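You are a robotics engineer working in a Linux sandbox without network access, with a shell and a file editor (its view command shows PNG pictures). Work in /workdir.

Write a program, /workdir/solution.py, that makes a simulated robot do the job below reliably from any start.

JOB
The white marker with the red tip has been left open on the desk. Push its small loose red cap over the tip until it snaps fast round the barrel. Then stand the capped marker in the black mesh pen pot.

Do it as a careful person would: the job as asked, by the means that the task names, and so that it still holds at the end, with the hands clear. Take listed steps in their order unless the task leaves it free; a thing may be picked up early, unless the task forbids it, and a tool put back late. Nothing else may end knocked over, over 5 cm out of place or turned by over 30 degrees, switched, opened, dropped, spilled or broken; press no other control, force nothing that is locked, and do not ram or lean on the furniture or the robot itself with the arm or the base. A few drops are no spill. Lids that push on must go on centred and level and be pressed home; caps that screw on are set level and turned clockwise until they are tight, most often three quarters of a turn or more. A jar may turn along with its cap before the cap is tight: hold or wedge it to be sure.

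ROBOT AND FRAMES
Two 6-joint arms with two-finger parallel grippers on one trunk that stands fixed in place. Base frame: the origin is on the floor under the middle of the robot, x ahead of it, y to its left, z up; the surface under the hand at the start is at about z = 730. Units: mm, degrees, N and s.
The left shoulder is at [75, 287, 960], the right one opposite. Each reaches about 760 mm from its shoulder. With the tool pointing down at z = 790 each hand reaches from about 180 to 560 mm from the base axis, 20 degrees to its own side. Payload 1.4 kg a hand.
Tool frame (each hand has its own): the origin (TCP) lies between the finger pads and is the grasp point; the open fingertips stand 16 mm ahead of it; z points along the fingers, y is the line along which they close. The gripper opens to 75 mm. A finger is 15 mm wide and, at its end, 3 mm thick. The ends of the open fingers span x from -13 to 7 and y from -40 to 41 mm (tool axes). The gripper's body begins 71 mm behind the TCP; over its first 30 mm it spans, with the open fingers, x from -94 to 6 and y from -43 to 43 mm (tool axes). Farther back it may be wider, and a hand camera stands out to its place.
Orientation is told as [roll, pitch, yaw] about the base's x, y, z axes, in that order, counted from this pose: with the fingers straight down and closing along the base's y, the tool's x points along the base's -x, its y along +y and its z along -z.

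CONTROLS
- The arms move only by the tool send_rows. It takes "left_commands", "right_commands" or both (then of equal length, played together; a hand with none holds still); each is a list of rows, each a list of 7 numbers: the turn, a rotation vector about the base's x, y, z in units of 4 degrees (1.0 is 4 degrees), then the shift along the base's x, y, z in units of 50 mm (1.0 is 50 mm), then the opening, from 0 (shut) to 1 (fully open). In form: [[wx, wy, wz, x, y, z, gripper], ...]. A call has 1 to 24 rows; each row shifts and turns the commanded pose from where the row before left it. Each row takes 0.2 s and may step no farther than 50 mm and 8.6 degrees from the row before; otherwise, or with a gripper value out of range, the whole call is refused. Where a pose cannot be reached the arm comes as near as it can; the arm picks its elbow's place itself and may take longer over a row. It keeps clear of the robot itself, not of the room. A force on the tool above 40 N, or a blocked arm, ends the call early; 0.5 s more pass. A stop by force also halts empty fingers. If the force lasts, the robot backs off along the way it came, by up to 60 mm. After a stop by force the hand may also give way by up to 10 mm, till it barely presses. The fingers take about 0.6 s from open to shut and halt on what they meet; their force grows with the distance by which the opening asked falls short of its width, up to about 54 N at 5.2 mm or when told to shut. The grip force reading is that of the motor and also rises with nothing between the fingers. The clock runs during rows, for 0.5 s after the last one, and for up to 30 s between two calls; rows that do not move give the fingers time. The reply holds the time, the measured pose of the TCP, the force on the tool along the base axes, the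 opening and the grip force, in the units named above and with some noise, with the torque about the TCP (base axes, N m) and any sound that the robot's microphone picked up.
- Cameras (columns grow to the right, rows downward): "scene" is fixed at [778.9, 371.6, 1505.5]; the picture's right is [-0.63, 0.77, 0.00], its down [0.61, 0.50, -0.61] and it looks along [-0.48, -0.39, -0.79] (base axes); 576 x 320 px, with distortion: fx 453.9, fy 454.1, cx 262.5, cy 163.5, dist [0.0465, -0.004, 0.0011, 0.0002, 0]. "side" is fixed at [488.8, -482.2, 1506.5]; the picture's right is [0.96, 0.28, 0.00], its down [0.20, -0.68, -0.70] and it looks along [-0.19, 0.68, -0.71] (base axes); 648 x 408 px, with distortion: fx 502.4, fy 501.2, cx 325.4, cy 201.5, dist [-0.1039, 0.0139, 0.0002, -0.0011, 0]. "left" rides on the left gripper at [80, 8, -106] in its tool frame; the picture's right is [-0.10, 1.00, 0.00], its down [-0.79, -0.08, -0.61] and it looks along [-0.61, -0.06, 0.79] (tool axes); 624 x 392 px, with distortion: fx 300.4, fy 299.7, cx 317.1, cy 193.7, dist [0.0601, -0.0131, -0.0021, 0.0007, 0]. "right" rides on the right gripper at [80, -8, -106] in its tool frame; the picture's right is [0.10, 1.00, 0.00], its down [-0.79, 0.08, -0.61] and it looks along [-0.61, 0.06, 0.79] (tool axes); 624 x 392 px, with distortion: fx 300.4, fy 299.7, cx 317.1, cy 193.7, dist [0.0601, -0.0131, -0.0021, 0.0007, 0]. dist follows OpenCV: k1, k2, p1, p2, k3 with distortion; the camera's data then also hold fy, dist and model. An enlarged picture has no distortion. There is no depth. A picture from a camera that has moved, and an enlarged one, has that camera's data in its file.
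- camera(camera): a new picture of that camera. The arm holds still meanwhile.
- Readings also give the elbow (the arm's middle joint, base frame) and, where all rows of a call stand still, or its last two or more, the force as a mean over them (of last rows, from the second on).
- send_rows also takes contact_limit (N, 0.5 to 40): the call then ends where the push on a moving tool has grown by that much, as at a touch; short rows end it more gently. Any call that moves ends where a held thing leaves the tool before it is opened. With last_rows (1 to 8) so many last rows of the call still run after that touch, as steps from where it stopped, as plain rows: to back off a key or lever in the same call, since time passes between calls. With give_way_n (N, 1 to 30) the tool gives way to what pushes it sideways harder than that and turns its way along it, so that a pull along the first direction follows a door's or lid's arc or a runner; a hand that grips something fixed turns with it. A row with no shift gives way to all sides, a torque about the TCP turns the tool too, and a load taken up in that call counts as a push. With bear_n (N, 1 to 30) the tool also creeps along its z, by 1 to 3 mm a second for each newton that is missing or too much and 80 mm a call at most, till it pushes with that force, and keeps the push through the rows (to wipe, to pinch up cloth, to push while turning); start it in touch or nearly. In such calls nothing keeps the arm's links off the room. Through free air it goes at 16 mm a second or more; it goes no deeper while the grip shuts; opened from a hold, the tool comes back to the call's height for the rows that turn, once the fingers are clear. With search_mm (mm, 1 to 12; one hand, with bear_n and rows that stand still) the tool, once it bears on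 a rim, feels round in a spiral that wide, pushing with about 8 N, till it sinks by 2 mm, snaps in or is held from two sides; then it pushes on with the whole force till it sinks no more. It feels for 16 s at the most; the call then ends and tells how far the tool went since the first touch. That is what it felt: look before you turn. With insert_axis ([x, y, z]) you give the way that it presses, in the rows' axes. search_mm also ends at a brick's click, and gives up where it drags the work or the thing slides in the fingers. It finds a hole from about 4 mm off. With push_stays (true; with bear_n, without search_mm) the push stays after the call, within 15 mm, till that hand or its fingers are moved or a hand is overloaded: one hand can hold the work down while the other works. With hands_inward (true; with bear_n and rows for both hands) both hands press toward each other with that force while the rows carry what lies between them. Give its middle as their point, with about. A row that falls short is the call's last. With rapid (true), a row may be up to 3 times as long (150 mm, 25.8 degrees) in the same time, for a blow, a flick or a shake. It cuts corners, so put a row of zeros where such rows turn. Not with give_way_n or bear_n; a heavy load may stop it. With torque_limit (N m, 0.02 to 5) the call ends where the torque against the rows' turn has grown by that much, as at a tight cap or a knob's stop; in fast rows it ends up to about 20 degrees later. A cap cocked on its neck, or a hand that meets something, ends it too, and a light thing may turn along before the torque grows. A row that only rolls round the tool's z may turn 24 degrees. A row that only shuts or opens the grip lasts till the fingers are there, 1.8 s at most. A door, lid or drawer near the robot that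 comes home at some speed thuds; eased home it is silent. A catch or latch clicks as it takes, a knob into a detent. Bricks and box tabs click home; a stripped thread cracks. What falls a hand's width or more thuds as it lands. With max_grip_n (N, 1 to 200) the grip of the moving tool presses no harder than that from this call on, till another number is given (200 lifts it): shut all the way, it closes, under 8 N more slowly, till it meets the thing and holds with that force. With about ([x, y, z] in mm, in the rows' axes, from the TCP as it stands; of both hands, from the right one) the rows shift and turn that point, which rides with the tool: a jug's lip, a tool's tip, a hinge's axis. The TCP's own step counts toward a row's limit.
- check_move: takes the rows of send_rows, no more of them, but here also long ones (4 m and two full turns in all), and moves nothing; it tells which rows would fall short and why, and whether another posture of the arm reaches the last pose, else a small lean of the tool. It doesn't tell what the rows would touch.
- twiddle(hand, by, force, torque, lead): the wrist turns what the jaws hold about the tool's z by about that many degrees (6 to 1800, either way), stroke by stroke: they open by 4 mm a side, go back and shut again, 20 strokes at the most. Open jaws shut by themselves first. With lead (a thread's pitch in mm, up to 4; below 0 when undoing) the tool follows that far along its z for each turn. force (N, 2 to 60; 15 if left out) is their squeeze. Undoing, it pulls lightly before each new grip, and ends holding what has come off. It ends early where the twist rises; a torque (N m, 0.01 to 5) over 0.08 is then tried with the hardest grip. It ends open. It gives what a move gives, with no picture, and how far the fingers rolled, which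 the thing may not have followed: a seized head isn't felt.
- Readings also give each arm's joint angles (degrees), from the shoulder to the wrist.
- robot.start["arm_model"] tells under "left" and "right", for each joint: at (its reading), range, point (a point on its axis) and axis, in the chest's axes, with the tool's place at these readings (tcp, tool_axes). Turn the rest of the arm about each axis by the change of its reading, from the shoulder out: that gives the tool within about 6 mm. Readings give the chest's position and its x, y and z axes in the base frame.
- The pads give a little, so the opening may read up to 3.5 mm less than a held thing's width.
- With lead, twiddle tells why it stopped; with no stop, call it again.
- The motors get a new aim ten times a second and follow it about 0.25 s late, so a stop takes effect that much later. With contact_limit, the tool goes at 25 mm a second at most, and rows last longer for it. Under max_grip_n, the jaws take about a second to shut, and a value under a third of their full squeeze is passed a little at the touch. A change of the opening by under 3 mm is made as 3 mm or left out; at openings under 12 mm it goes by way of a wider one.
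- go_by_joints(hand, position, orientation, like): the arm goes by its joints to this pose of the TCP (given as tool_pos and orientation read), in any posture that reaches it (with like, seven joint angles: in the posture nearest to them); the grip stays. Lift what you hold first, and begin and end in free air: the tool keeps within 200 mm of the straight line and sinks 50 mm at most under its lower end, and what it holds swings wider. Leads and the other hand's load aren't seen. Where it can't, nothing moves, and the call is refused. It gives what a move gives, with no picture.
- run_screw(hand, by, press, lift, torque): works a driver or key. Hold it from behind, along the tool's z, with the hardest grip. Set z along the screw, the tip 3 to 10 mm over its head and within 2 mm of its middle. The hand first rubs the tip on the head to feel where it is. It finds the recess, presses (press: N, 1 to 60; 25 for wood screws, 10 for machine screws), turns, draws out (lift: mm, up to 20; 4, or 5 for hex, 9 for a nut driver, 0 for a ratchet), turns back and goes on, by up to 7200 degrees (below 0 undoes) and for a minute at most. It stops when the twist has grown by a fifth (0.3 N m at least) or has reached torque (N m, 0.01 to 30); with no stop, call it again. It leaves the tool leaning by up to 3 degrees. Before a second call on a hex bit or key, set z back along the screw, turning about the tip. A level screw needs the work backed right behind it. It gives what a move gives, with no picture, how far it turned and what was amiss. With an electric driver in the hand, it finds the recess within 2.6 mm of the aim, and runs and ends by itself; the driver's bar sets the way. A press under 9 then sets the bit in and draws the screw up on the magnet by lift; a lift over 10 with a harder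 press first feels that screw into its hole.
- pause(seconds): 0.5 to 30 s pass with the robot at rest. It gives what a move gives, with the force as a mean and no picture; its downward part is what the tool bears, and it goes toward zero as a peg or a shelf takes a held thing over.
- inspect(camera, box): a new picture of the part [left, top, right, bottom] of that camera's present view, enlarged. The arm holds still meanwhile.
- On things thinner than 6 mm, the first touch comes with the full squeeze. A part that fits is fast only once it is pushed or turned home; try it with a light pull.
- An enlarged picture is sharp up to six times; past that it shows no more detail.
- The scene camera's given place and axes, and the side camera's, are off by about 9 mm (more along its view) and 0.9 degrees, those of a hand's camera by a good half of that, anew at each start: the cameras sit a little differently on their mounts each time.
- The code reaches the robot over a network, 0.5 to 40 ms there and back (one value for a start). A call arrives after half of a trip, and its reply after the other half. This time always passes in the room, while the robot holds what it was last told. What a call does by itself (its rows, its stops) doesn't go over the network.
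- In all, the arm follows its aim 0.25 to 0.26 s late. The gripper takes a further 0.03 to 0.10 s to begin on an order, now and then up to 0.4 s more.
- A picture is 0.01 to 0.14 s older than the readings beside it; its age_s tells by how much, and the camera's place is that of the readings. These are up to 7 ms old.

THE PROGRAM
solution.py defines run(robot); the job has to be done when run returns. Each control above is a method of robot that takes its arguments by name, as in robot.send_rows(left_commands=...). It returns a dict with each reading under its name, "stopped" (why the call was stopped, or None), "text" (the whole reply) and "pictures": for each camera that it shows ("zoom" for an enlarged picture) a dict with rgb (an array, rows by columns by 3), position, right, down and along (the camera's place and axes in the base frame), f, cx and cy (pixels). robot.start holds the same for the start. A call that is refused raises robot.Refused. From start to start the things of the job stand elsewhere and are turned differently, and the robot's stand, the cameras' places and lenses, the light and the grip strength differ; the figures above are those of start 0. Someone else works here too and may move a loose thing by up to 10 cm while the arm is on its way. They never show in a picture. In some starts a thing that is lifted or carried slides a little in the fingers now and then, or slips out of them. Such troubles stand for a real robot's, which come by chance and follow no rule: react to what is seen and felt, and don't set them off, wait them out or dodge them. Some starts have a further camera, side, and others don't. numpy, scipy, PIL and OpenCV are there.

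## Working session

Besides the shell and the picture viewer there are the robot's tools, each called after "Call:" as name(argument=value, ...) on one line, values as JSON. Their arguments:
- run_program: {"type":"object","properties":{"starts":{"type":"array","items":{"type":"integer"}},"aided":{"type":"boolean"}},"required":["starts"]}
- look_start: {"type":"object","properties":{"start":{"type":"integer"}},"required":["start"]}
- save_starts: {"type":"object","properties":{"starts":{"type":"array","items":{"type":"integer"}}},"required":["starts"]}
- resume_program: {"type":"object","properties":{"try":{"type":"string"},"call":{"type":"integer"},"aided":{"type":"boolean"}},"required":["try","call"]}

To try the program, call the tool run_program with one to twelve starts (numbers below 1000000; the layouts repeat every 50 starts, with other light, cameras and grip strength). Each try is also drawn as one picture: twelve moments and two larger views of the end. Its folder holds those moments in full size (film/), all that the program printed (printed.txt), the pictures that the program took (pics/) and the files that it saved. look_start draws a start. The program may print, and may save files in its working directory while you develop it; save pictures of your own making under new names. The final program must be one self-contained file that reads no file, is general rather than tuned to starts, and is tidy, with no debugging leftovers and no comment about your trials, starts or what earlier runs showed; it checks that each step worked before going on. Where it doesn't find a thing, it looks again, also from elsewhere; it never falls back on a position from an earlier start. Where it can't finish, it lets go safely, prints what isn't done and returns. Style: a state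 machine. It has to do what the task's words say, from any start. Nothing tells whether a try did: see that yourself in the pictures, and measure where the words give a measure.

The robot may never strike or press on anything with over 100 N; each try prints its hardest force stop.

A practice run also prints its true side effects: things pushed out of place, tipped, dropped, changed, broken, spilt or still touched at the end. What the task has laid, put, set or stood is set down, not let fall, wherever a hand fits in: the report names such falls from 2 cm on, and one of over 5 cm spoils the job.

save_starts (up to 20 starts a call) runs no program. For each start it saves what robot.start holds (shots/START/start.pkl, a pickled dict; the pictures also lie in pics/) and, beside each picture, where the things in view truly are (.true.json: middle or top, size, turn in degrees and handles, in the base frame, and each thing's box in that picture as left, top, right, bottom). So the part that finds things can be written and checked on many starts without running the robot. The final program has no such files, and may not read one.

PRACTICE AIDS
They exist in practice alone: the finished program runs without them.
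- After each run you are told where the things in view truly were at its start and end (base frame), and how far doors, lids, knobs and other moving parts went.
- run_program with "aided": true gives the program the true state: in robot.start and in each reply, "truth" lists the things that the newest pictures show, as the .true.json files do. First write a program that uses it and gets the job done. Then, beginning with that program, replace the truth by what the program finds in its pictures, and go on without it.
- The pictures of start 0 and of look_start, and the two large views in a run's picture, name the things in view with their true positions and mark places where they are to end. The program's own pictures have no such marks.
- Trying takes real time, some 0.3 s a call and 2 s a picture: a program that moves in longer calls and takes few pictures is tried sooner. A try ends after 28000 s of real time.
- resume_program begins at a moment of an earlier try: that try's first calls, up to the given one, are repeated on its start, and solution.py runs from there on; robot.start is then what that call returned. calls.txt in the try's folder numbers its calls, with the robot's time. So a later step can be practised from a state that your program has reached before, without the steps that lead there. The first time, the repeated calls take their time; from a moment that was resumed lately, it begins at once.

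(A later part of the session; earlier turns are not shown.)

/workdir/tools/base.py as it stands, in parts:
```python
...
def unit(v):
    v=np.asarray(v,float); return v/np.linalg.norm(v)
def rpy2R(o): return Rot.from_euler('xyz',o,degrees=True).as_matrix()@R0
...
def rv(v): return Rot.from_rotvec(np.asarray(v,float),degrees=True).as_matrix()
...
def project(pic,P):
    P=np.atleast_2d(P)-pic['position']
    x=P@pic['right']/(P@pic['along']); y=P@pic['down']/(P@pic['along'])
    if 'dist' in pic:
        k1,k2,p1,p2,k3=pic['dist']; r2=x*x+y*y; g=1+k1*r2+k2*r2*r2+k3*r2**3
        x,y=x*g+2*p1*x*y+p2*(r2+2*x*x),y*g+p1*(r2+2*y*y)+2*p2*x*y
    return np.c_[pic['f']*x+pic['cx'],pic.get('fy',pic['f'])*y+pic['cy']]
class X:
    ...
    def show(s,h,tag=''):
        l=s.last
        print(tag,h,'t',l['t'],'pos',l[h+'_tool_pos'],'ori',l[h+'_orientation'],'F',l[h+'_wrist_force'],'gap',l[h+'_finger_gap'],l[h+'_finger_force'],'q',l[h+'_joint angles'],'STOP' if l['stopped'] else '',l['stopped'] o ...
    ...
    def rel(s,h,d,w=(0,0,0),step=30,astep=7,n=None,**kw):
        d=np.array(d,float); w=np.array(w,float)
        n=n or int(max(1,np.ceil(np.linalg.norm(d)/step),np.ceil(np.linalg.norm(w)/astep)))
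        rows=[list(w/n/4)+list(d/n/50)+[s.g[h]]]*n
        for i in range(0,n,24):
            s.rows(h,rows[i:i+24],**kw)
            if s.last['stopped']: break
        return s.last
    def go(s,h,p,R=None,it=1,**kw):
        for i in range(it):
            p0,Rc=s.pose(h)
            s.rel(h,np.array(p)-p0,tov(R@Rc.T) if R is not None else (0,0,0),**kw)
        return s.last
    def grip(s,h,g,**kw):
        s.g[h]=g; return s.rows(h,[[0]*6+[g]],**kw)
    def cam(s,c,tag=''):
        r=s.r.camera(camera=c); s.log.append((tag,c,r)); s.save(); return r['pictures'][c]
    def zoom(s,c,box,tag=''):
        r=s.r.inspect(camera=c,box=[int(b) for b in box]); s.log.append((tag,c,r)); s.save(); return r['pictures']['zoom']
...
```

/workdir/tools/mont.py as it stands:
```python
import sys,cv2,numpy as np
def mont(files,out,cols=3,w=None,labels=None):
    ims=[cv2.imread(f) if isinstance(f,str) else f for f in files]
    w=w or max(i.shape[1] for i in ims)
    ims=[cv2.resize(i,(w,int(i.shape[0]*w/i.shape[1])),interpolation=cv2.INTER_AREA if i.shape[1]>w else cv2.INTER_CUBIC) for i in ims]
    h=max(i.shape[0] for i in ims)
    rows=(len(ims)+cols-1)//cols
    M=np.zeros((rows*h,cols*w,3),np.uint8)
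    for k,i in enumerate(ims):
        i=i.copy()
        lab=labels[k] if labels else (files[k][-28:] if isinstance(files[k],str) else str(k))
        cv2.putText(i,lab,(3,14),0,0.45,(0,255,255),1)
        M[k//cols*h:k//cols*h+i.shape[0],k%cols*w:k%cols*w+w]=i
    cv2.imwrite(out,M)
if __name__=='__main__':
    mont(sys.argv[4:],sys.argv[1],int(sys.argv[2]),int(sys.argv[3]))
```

View /workdir/viz/a.png

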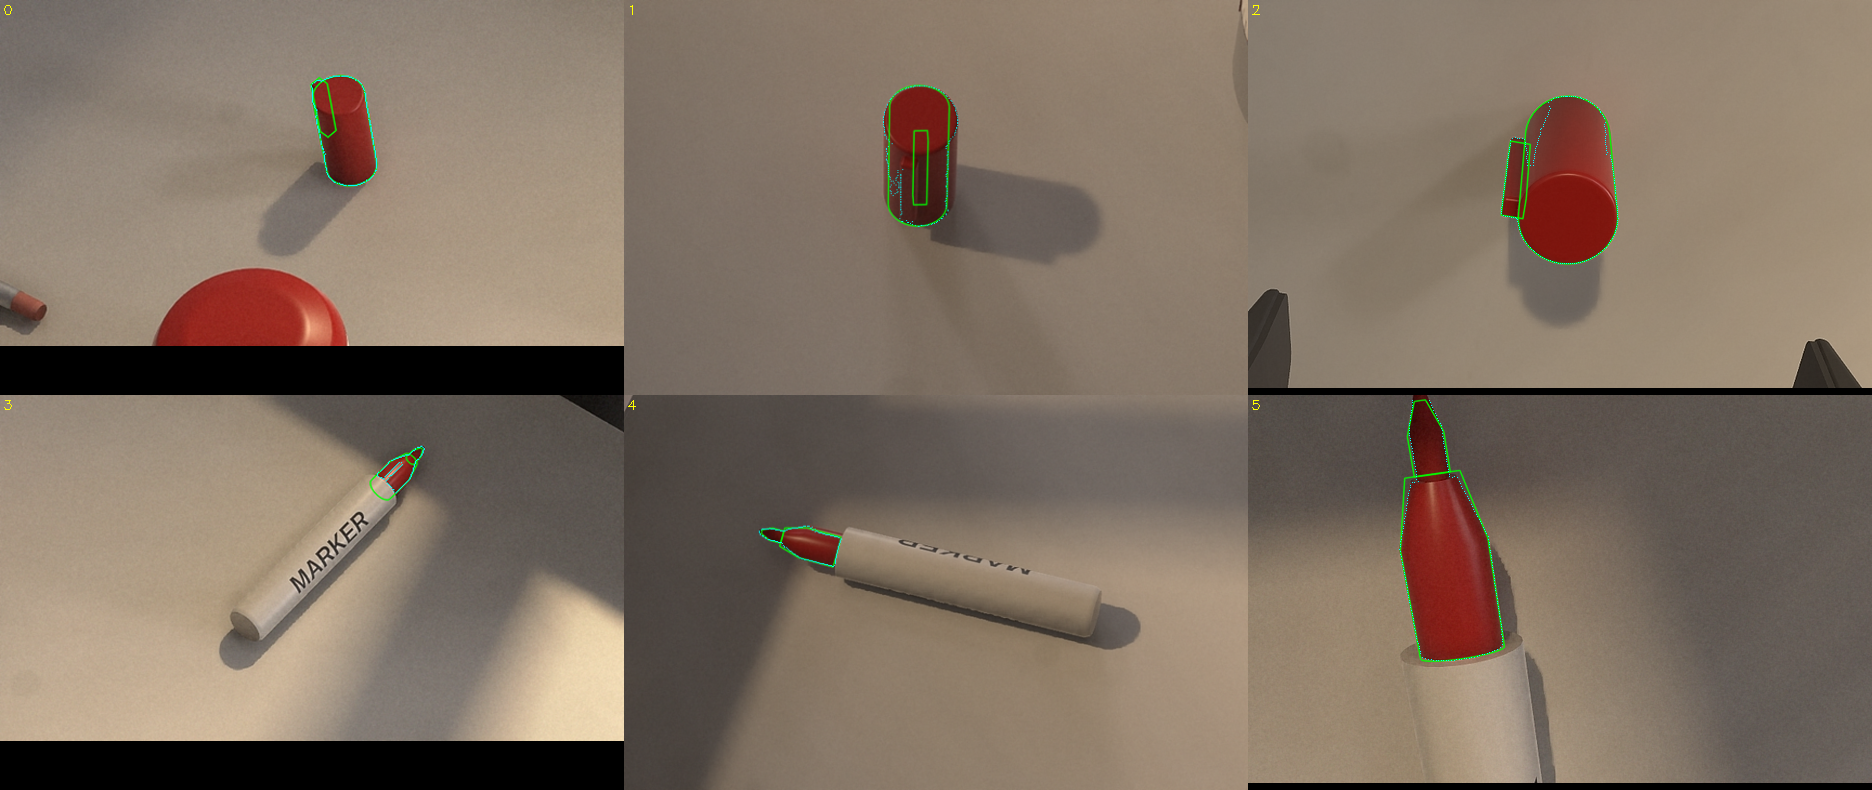

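```bash
cd /workdir; cat > tools/e2.py <<'E'
def frame(axis_tool,axis_world,roll):
    a=unit(axis_world); y=unit(np.cross([0,0,1.],a)); y=rv(a*roll)@y
    t=unit(axis_tool); yt=np.array([0,1.,0])
    return np.c_[a,y,np.cross(a,y)]@np.c_[t,yt,np.cross(t,yt)].T
def look(x,h,tag=''):
    x.cam(h,tag); x.zoom(h,[317-125,60,317+125,217],tag)
def tr(x):
    print([ (t['name'],t['centre'],t['yaw'],t['tilt']) for t in x.last['truth'] if 'marker' in t['name']])
def run(robot):
    x=X(robot)
    cap=np.array([400,-132,750.]); mk=np.array([317,29,739.])
    x.g['left']=0.6; x.g['right']=0.6
    x.go('left',[305,29,790],rpy2R([0,0,0]),it=2); x.show('left'); look(x,'left')
    x.go('left',[305,29,750],rpy2R([0,0,0]),it=2,step=8); x.show('left'); look(x,'left')
    x.zoom('side',[260,250,368,318])
    x.rel('left',[0,0,-15],step=2,contact_limit=4); x.show('left'); print(x.last['text'][:200]); look(x,'left')
    x.zoom('side',[260,250,368,318])
    x.rel('left',[0,0,3]); x.show('left')
    x.grip('left',0); x.show('left'); look(x,'left')
    x.rel('left',[0,0,60],step=15); x.show('left'); look(x,'left'); tr(x)
    x.rel('left',[0,80,40],step=15)
    R=rpy2R([0,0,0])
    x.go('right',cap+[0,0,50],R,it=2); x.show('right'); look(x,'right')
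    x.go('right',cap+[0,0,14],R,it=2,step=8); x.show('right'); look(x,'right')
    x.grip('right',0); x.show('right'); look(x,'right')
    x.rel('right',[0,0,80],step=15); x.show('right'); look(x,'right'); tr(x)
    P=np.array([370,20,850.]); a=rv([0,0,240])@rv([0,-40,0])@np.array([1.,0,0])
    RL=frame([1,0,0],a,180); RR=frame([0,0,1],-a,90)
    x.go('left',P-a*20,RL,it=2); x.show('left')
    x.go('right',P+a*100,RR,it=2); x.show('right')
    for d in (100,75):
        x.go('right',P+a*d,RR,it=2,step=10); x.show('right')
        look(x,'left'); look(x,'right'); x.zoom('left',[317-125,0,317+125,157]); tr(x)
    x.cam('scene'); x.cam('side')
    for c in ('scene','side'):
        u,v=project(robot.start['pictures'][c],P+a*30)[0]
        x.zoom(c,[u-90,v-70,u+90,v+50])
E
cat tools/base.py tools/e2.py > solution.py
```

```text
(no output)
```

Call:
run_program(starts=[0], aided=true)

```text
start 0: the program ran to its end; ended at 32 s after 57 calls; force stops 0; side effects: work marker is still touched; work marker/cap is still touched; picture: runs/005_start0/film.png
truly, at the start (base frame, mm): marker middle [317.0, 29.0, 739.0], turned -90.0 degrees; pen pot middle [565.0, 198.0, 779.0], turned -112.0 degrees; marker cap middle [400.0, -132.0, 750.0], turned -90.0 degrees; ink pad lid middle [310.0, 290.0, 742.0], turned to -0.0 degrees (shut 0.0, open 170.0); ink pad middle [314.0, 290.0, 735.0], turned -90.0 degrees; dial middle [500.0, -70.0, 778.0], turned to 0.0 degrees (shut 0.0, open 355.0); kitchen timer middle [500.0, -70.0, 747.0], turned -90.0 degrees; headphones middle [350.0, -370.0, 767.0], turned -70.0 degrees; pencil middle [530.0, -250.0, 734.0], turned -80.0 degrees; eraser middle [510.0, -330.0, 736.0], turned -65.0 degrees
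truly, at the end (base frame, mm): marker middle [377.0, 36.0, 820.0], turned -57.0 degrees; pen pot middle [565.0, 198.0, 779.0], turned -112.0 degrees; marker cap middle [348.0, -22.0, 893.0], turned -120.0 degrees; dial middle [500.0, -70.0, 778.0], turned to 0.0 degrees (shut 0.0, open 355.0); kitchen timer middle [500.0, -70.0, 747.0], turned -90.0 degrees; ink pad lid middle [310.0, 290.0, 742.0], turned to -0.0 degrees (shut 0.0, open 170.0); ink pad middle [314.0, 290.0, 735.0], turned -90.0 degrees; pencil middle [530.0, -250.0, 734.0], turned -80.0 degrees; stapler arm middle [711.0, -10.0, 771.0], turned to -0.0 degrees (shut 0.0, open 9.0); stapler middle [710.0, -10.0, 746.0], turned -10.0 degrees; headphones middle [350.0, -370.0, 767.0], turned -70.0 degrees; eraser middle [510.0, -330.0, 736.0], turned -65.0 degrees; rubber stamp middle [700.0, 230.0, 769.0], turned 0.0 degrees; hole punch lever middle [730.0, -191.0, 788.0], turned to -0.0 degrees (shut 0.0, open 16.0); hole punch middle [740.0, -190.0, 749.0], turned -85.0 degrees
truly, parts that move: ink pad lid turns from 0 (shut) to 170 (open) degrees: -0 at the start, -0 to -0 on the way, -0 at the end; dial turns from 0 (shut) to 355 (open) degrees: 0 at the start, 0 to 0 on the way, 0 at the end; stapler arm turns from 0 (shut) to 9 (open) degrees: -0 at the start, -0 to -0 on the way, -0 at the end; hole punch lever turns from 0 (shut) to 16 (open) degrees: -0 at the start, -0 to -0 on the way, -0 at the end
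p 45.0 0.1 q [43.2, 43.6, 0.0, 100.0, 36.0, 90.0, 43.2]  
 left t 6.8 pos [306.0, 28.0, 749.3] ori [-0.3, -0.3, 0.1] F [-0.2, 0.2, 1.3] gap 45.0 0.1 q [43.1, 43.6, 0.0, 100.0, 36.0, 90.0, 43.3] STOP stopped in row 4 (left hand): the force on the tool changed by as much as was asked; the commanded pose now lies on the row's line, as far along as the tool got
t: 6.8
left_tool_pos: [306.0, 28.0, 749.3]
left_orientation: [-0.3, -0.3, 0.1]
left_wrist_force: [-0.2, 0.2, 1.3]
left_torque: [-0.01, 0.02, 0.03]
left_finger_gap: 45.0
left_finger_force: 0.1
left_joi
 left t 7.7 pos [305.8, 28.3, 749.5] ori [-0.2, -0.2, 0.1] F [0.4, -1.1, -0.2] gap 45.0 0.1 q [43.1, 43.5, 0.0, 100.0, 36.2, 90.0, 43.2]  
 left t 8.8 pos [305.7, 28.9, 749.9] ori [-0.2, -0.1, 0.2] F [0.8, -1.6, -0.4] gap 17.2 53.3 q [43.1, 43.5, 0.0, 100.0, 36.3, 90.0, 43.2]  
 left t 10.2 pos [304.1, 31.2, 804.9] ori [0.3, 0.3, 0.1] F [-0.8, 0.7, -2.6] gap 17.2 54.0 q [43.0, 36.7, 0.0, 97.2, 46.5, 90.0, 43.1]  
[('marker', [315.0, 36.0, 794.0], -92.0, 89), ('marker cap', [400.0, -132.0, 750.0], -90.0, 0)]
 right t 15.1 pos [399.0, -131.9, 798.9] ori [0.1, 0.3, -0.1] F [-5.1, -1.7, -0.1] gap 45.0 0.0 q [23.6, 41.9, 0.0, 89.7, 48.7, 89.8, 23.7]  
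 right t 17.5 pos [399.1, -132.0, 762.4] ori [0.1, -0.1, 0.2] F [1.4, 1.4, 1.2] gap 45.0 0.1 q [23.7, 45.7, 0.0, 92.1, 42.0, 90.0, 23.5]  
 right t 19.0 pos [398.8, -131.9, 762.2] ori [0.0, 0.0, 0.2] F [-1.1, -0.3, 2.1] gap 20.3 54.2 q [23.7, 45.8, 0.0, 92.1, 42.1, 90.0, 23.5]  
 right t 20.8 pos [394.1, -134.2, 832.0] ori [-0.5, 1.3, 0.3] F [0.3, -0.7, -3.0] gap 20.3 53.8 q [23.7, 38.8, 0.0, 87.0, 55.6, 90.0, 23.4]  
[('marker', [317.0, 110.0, 841.0], -91.0, 90), ('marker cap', [395.0, -135.0, 819.0], -90.0, 1)]
 left t 24.5 pos [375.6, 34.1, 834.8] ori [0.6, 39.9, 60.0] F [-2.7, -0.2, 1.2] gap 17.2 54.0 q [20.5, 46.4, 0.0, 89.6, 52.5, 50.9, 77.3]  
 right t 27.6 pos [331.0, -46.2, 915.2] ori [50.3, 0.0, -30.1] F [2.4, 1.0, 0.6] gap 20.3 53.6 q [26.3, -0.4, 0.0, 140.7, -5.4, 64.8, 67.1]  
 right t 29.0 pos [331.1, -46.4, 914.8] ori [50.3, 0.0, -30.1] F [-3.3, -1.5, 0.0] gap 20.3 54.0 q [26.3, -0.4, 0.0, 140.8, -5.4, 64.8, 66.9]  
[('marker', [377.0, 36.0, 820.0], -57.0, 51), ('marker cap', [335.0, -40.0, 906.0], -120.0, 50)]
 right t 31.1 pos [344.0, -28.2, 901.3] ori [50.3, -0.2, -30.3] F [-1.5, -1.5, 0.5] gap 20.3 53.7 q [28.4, 5.9, 0.0, 138.3, -10.1, 66.6, 68.6]  
[('marker', [377.0, 36.0, 820.0], -57.0, 51), ('marker cap', [348.0, -22.0, 893.0], -120.0, 50)]
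```

```bash
cd /workdir; R=runs/005_start0; ls $R/pics/*.png | xargs -n1 basename | tr '\n' ' '; F=($(ls $R/pics/*.png | tail -n +5)); python3 tools/mont.py viz/a.png 3 624 ${F[@]:4:12}; python3 tools/mont.py viz/b.png 3 624 ${F[@]: -12}; head -8 $R/printed.txt
```

```text
000_left.png 000_right.png 000_scene.png 000_side.png 003_left.png 004_zoom.png 008_left.png 009_zoom.png 010_zoom.png 012_left.png 013_zoom.png 014_zoom.png 017_left.png 018_zoom.png 020_left.png 021_zoom.png 026_right.png 027_zoom.png 031_right.png 032_zoom.png 034_right.png 035_zoom.png 037_right.png 038_zoom.png 047_left.png 048_zoom.png 049_right.png 050_zoom.png 051_zoom.png 054_left.png 055_zoom.png 056_right.png 057_zoom.png 058_zoom.png 059_scene.png 060_side.png 061_zoom.png 062_zoom.png  left t 3.1 pos [305.2, 28.9, 789.4] ori [0.1, 0.0, -0.1] F [-2.6, 3.8, 0.0] gap 45.0 0.1 q [43.2, 38.6, 0.0, 97.9, 43.6, 90.1, 43.1]  
 left t 5.4 pos [306.0, 28.0, 749.1] ori [-0.3, -0.3, 0.1] F [2.0, -1.1, 1.2] gap 45.0 0.1 q [43.2, 43.6, 0.0, 100.0, 36.0, 90.0, 43.2]  
 left t 6.8 pos [306.0, 28.0, 749.3] ori [-0.3, -0.3, 0.1] F [-0.2, 0.2, 1.3] gap 45.0 0.1 q [43.1, 43.6, 0.0, 100.0, 36.0, 90.0, 43.3] STOP stopped in row 4 (left hand): the force on the tool changed by as much as was asked; the commanded pose now lies on the row's line, as far along as the tool got
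t: 6.8
left_tool_pos: [306.0, 28.0, 749.3]
left_orientation: [-0.3, -0.3, 0.1]
left_wrist_force: [-0.2, 0.2, 1.3]
left_torque: [-0.01, 0.02, 0.03]
```

View /workdir/viz/a.png

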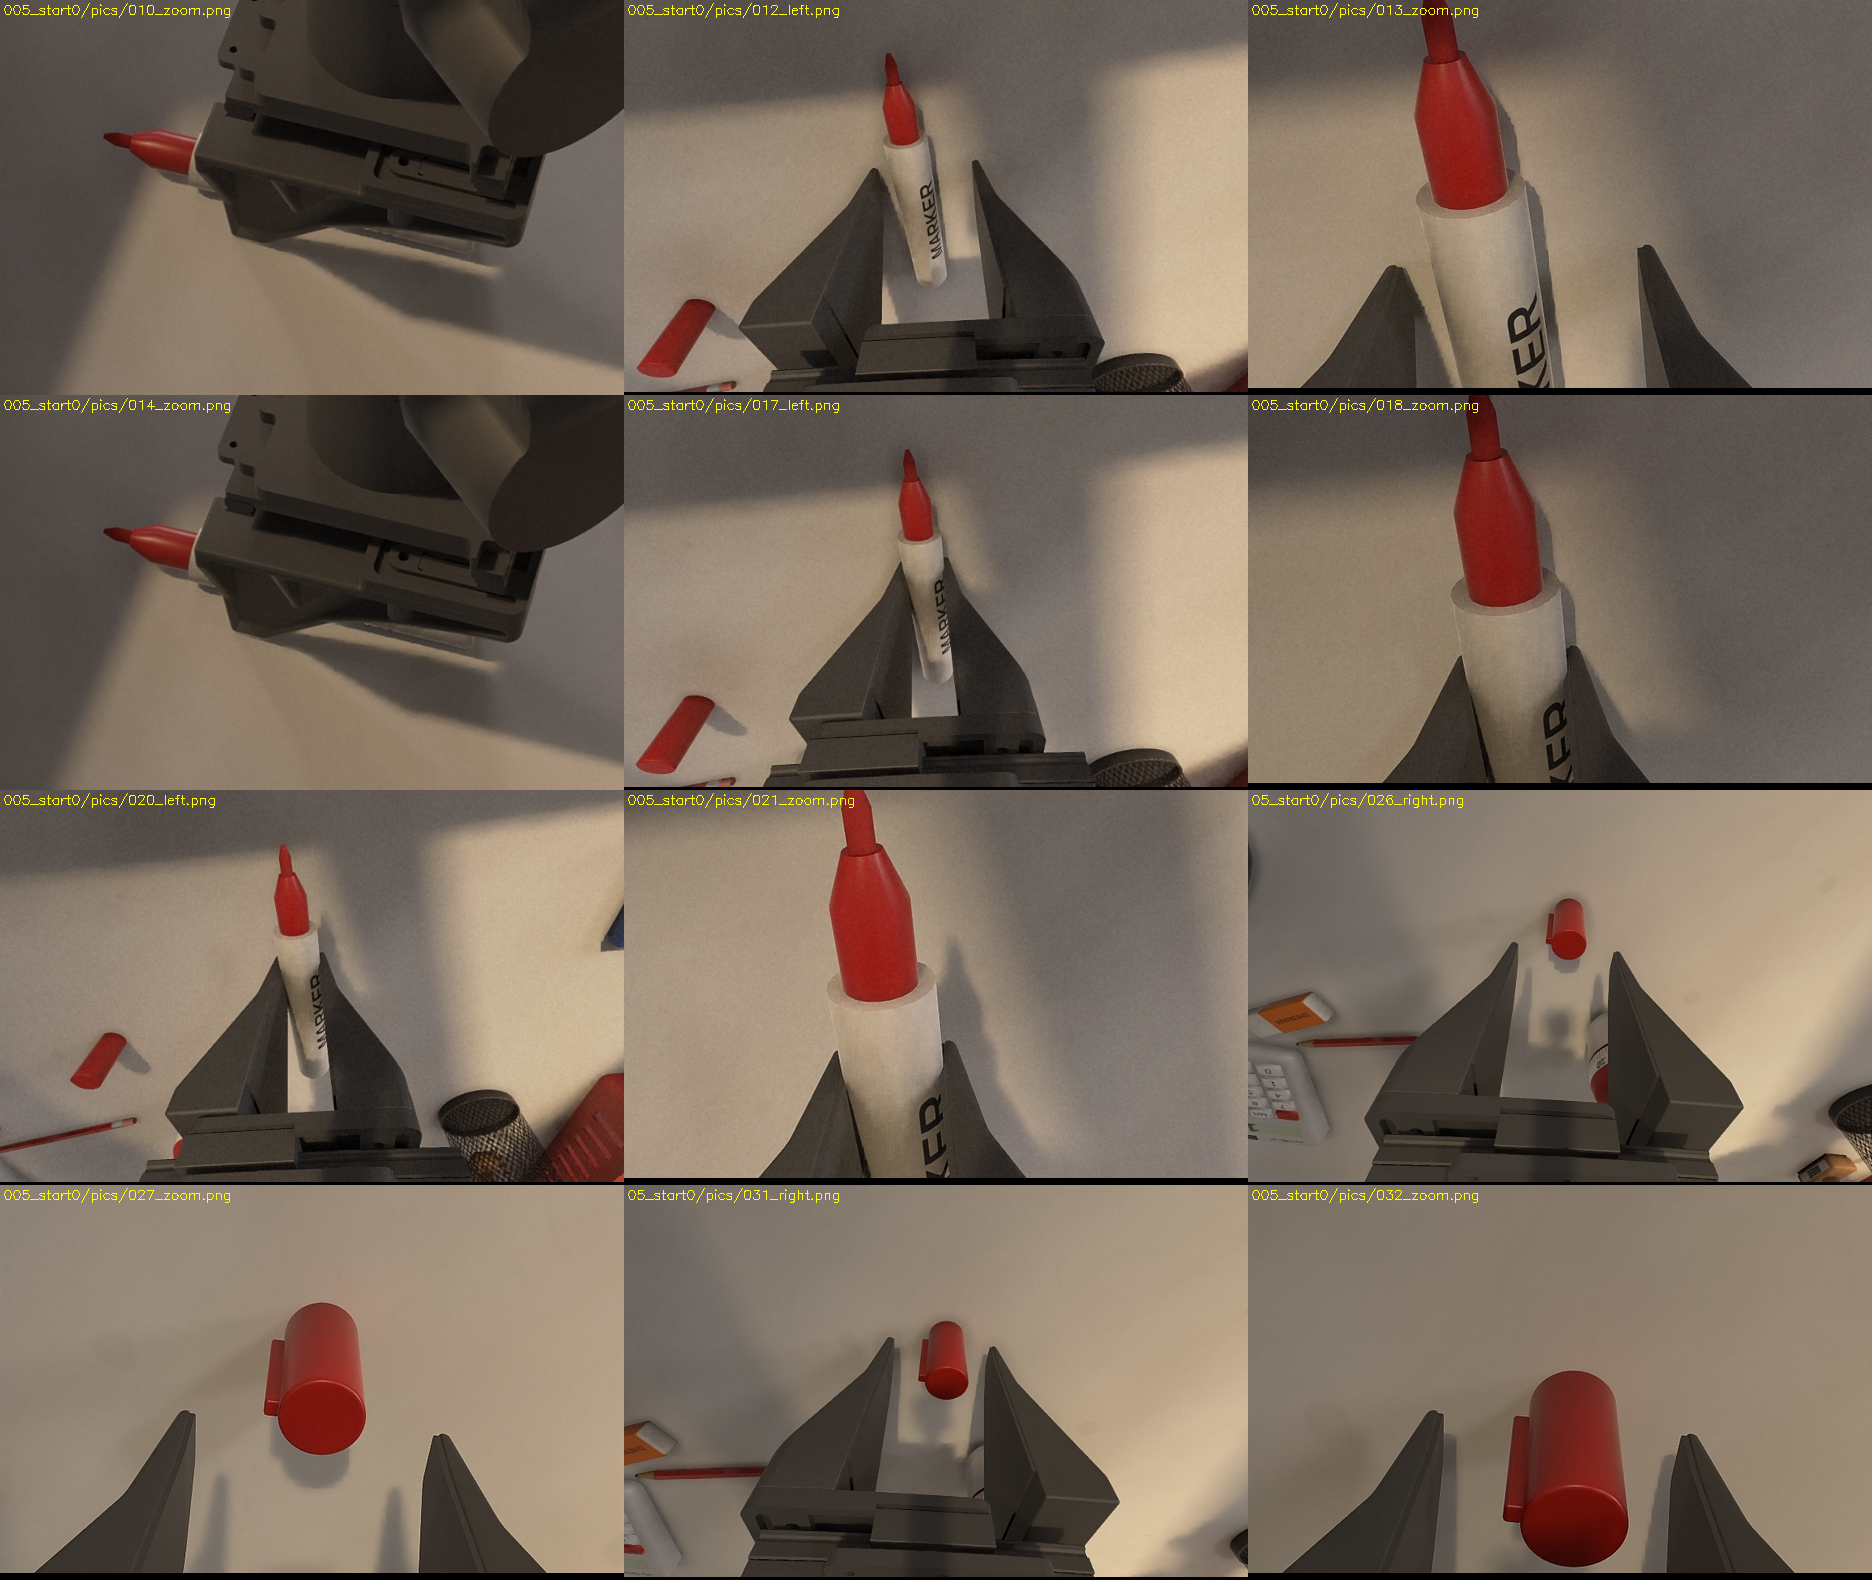

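View /workdir/viz/b.png

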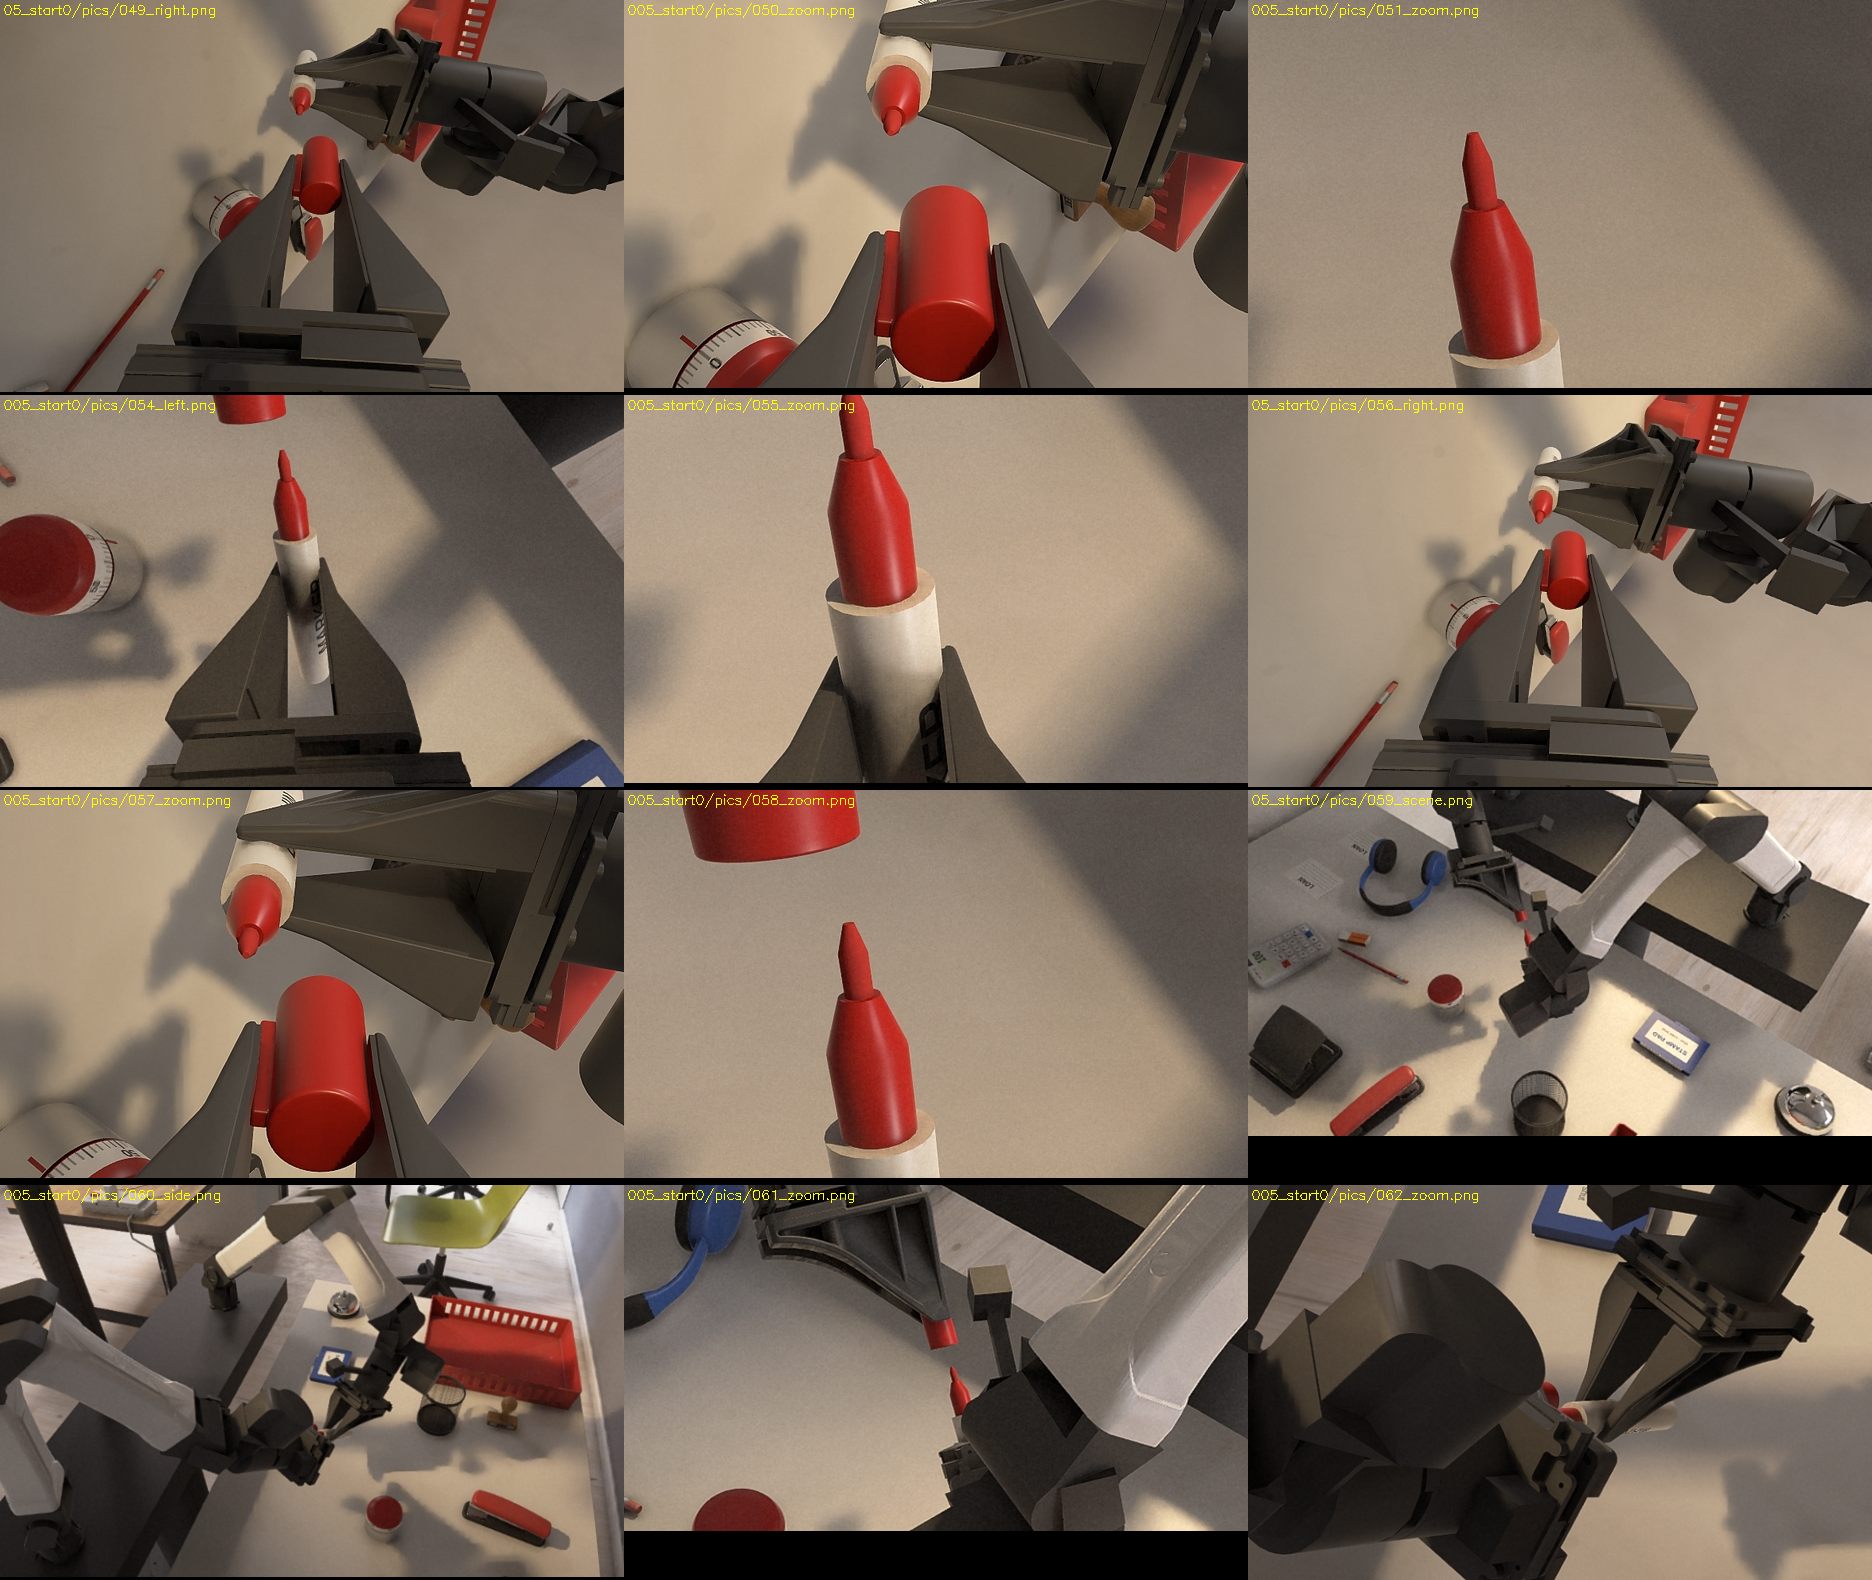

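```bash
cd /workdir; cat > tools/t2.py <<'E'
exec(open('tools/base.py').read()); exec(open('tools/vis.py').read())
import sys; sys.path.insert(0,'tools'); from mont import mont
ims=[]
for f in ['004_start0/pics/003_zoom','004_start0/pics/031_zoom','005_start0/pics/057_zoom']:
    rgb=cv2.imread(f'runs/{f}.png')[...,::-1]
    w=np.median(rgb.reshape(-1,3),0); w=w/w.mean()
    im=cv2.GaussianBlur(rgb.astype(np.float32),(0,0),0.7)/w
    r=np.log((im[...,0]+6)/(np.maximum(im[...,1],im[...,2])+6)); D=im[...,0]-.5*(im[...,1]+im[...,2])
    ims+=[cv2.applyColorMap(np.clip(r*200+30,0,255).astype(np.uint8),cv2.COLORMAP_TURBO),cv2.applyColorMap(np.clip(D*2.5+30,0,255).astype(np.uint8),cv2.COLORMAP_TURBO)]
    if '031' in f:
        print(rgb[125,274:294].T); print(r[125,274:294].round(2)); print(D[125,274:294].round())
        print(rgb[88:106,320].T)
mont(ims,'viz/a.png',2,624)
E
python3 tools/t2.py
```

```text
[[127 125 126 127 133 109 103 107 104 104 106 105 106 105 107 107 106 105
  106 106]
 [108 107 107 108 111  83  73  75  71  70  69  67  66  63  63  62  60  58
   57  56]
 [ 90  88  89  89  93  68  61  63  60  60  59  57  56  54  54  53  52  49
   49  47]]
[0.04 0.04 0.04 0.05 0.08 0.14 0.2  0.23 0.25 0.27 0.29 0.31 0.33 0.36
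 0.38 0.4  0.42 0.44 0.46 0.48]
[ 8.  8.  8.  9. 11. 16. 20. 22. 23. 24. 26. 28. 29. 31. 32. 34. 35. 36.
 38. 39.]
[[149 149 149 149 148 147 148 157 104  97 105 108 108 107 108 109 110 113]
 [128 128 128 128 126 124 125 126  61  45  50  52  50  48  49  49  50  51]
 [112 111 111 111 109 107 108 112  49  36  41  43  41  40  41  40  41  43]]
```

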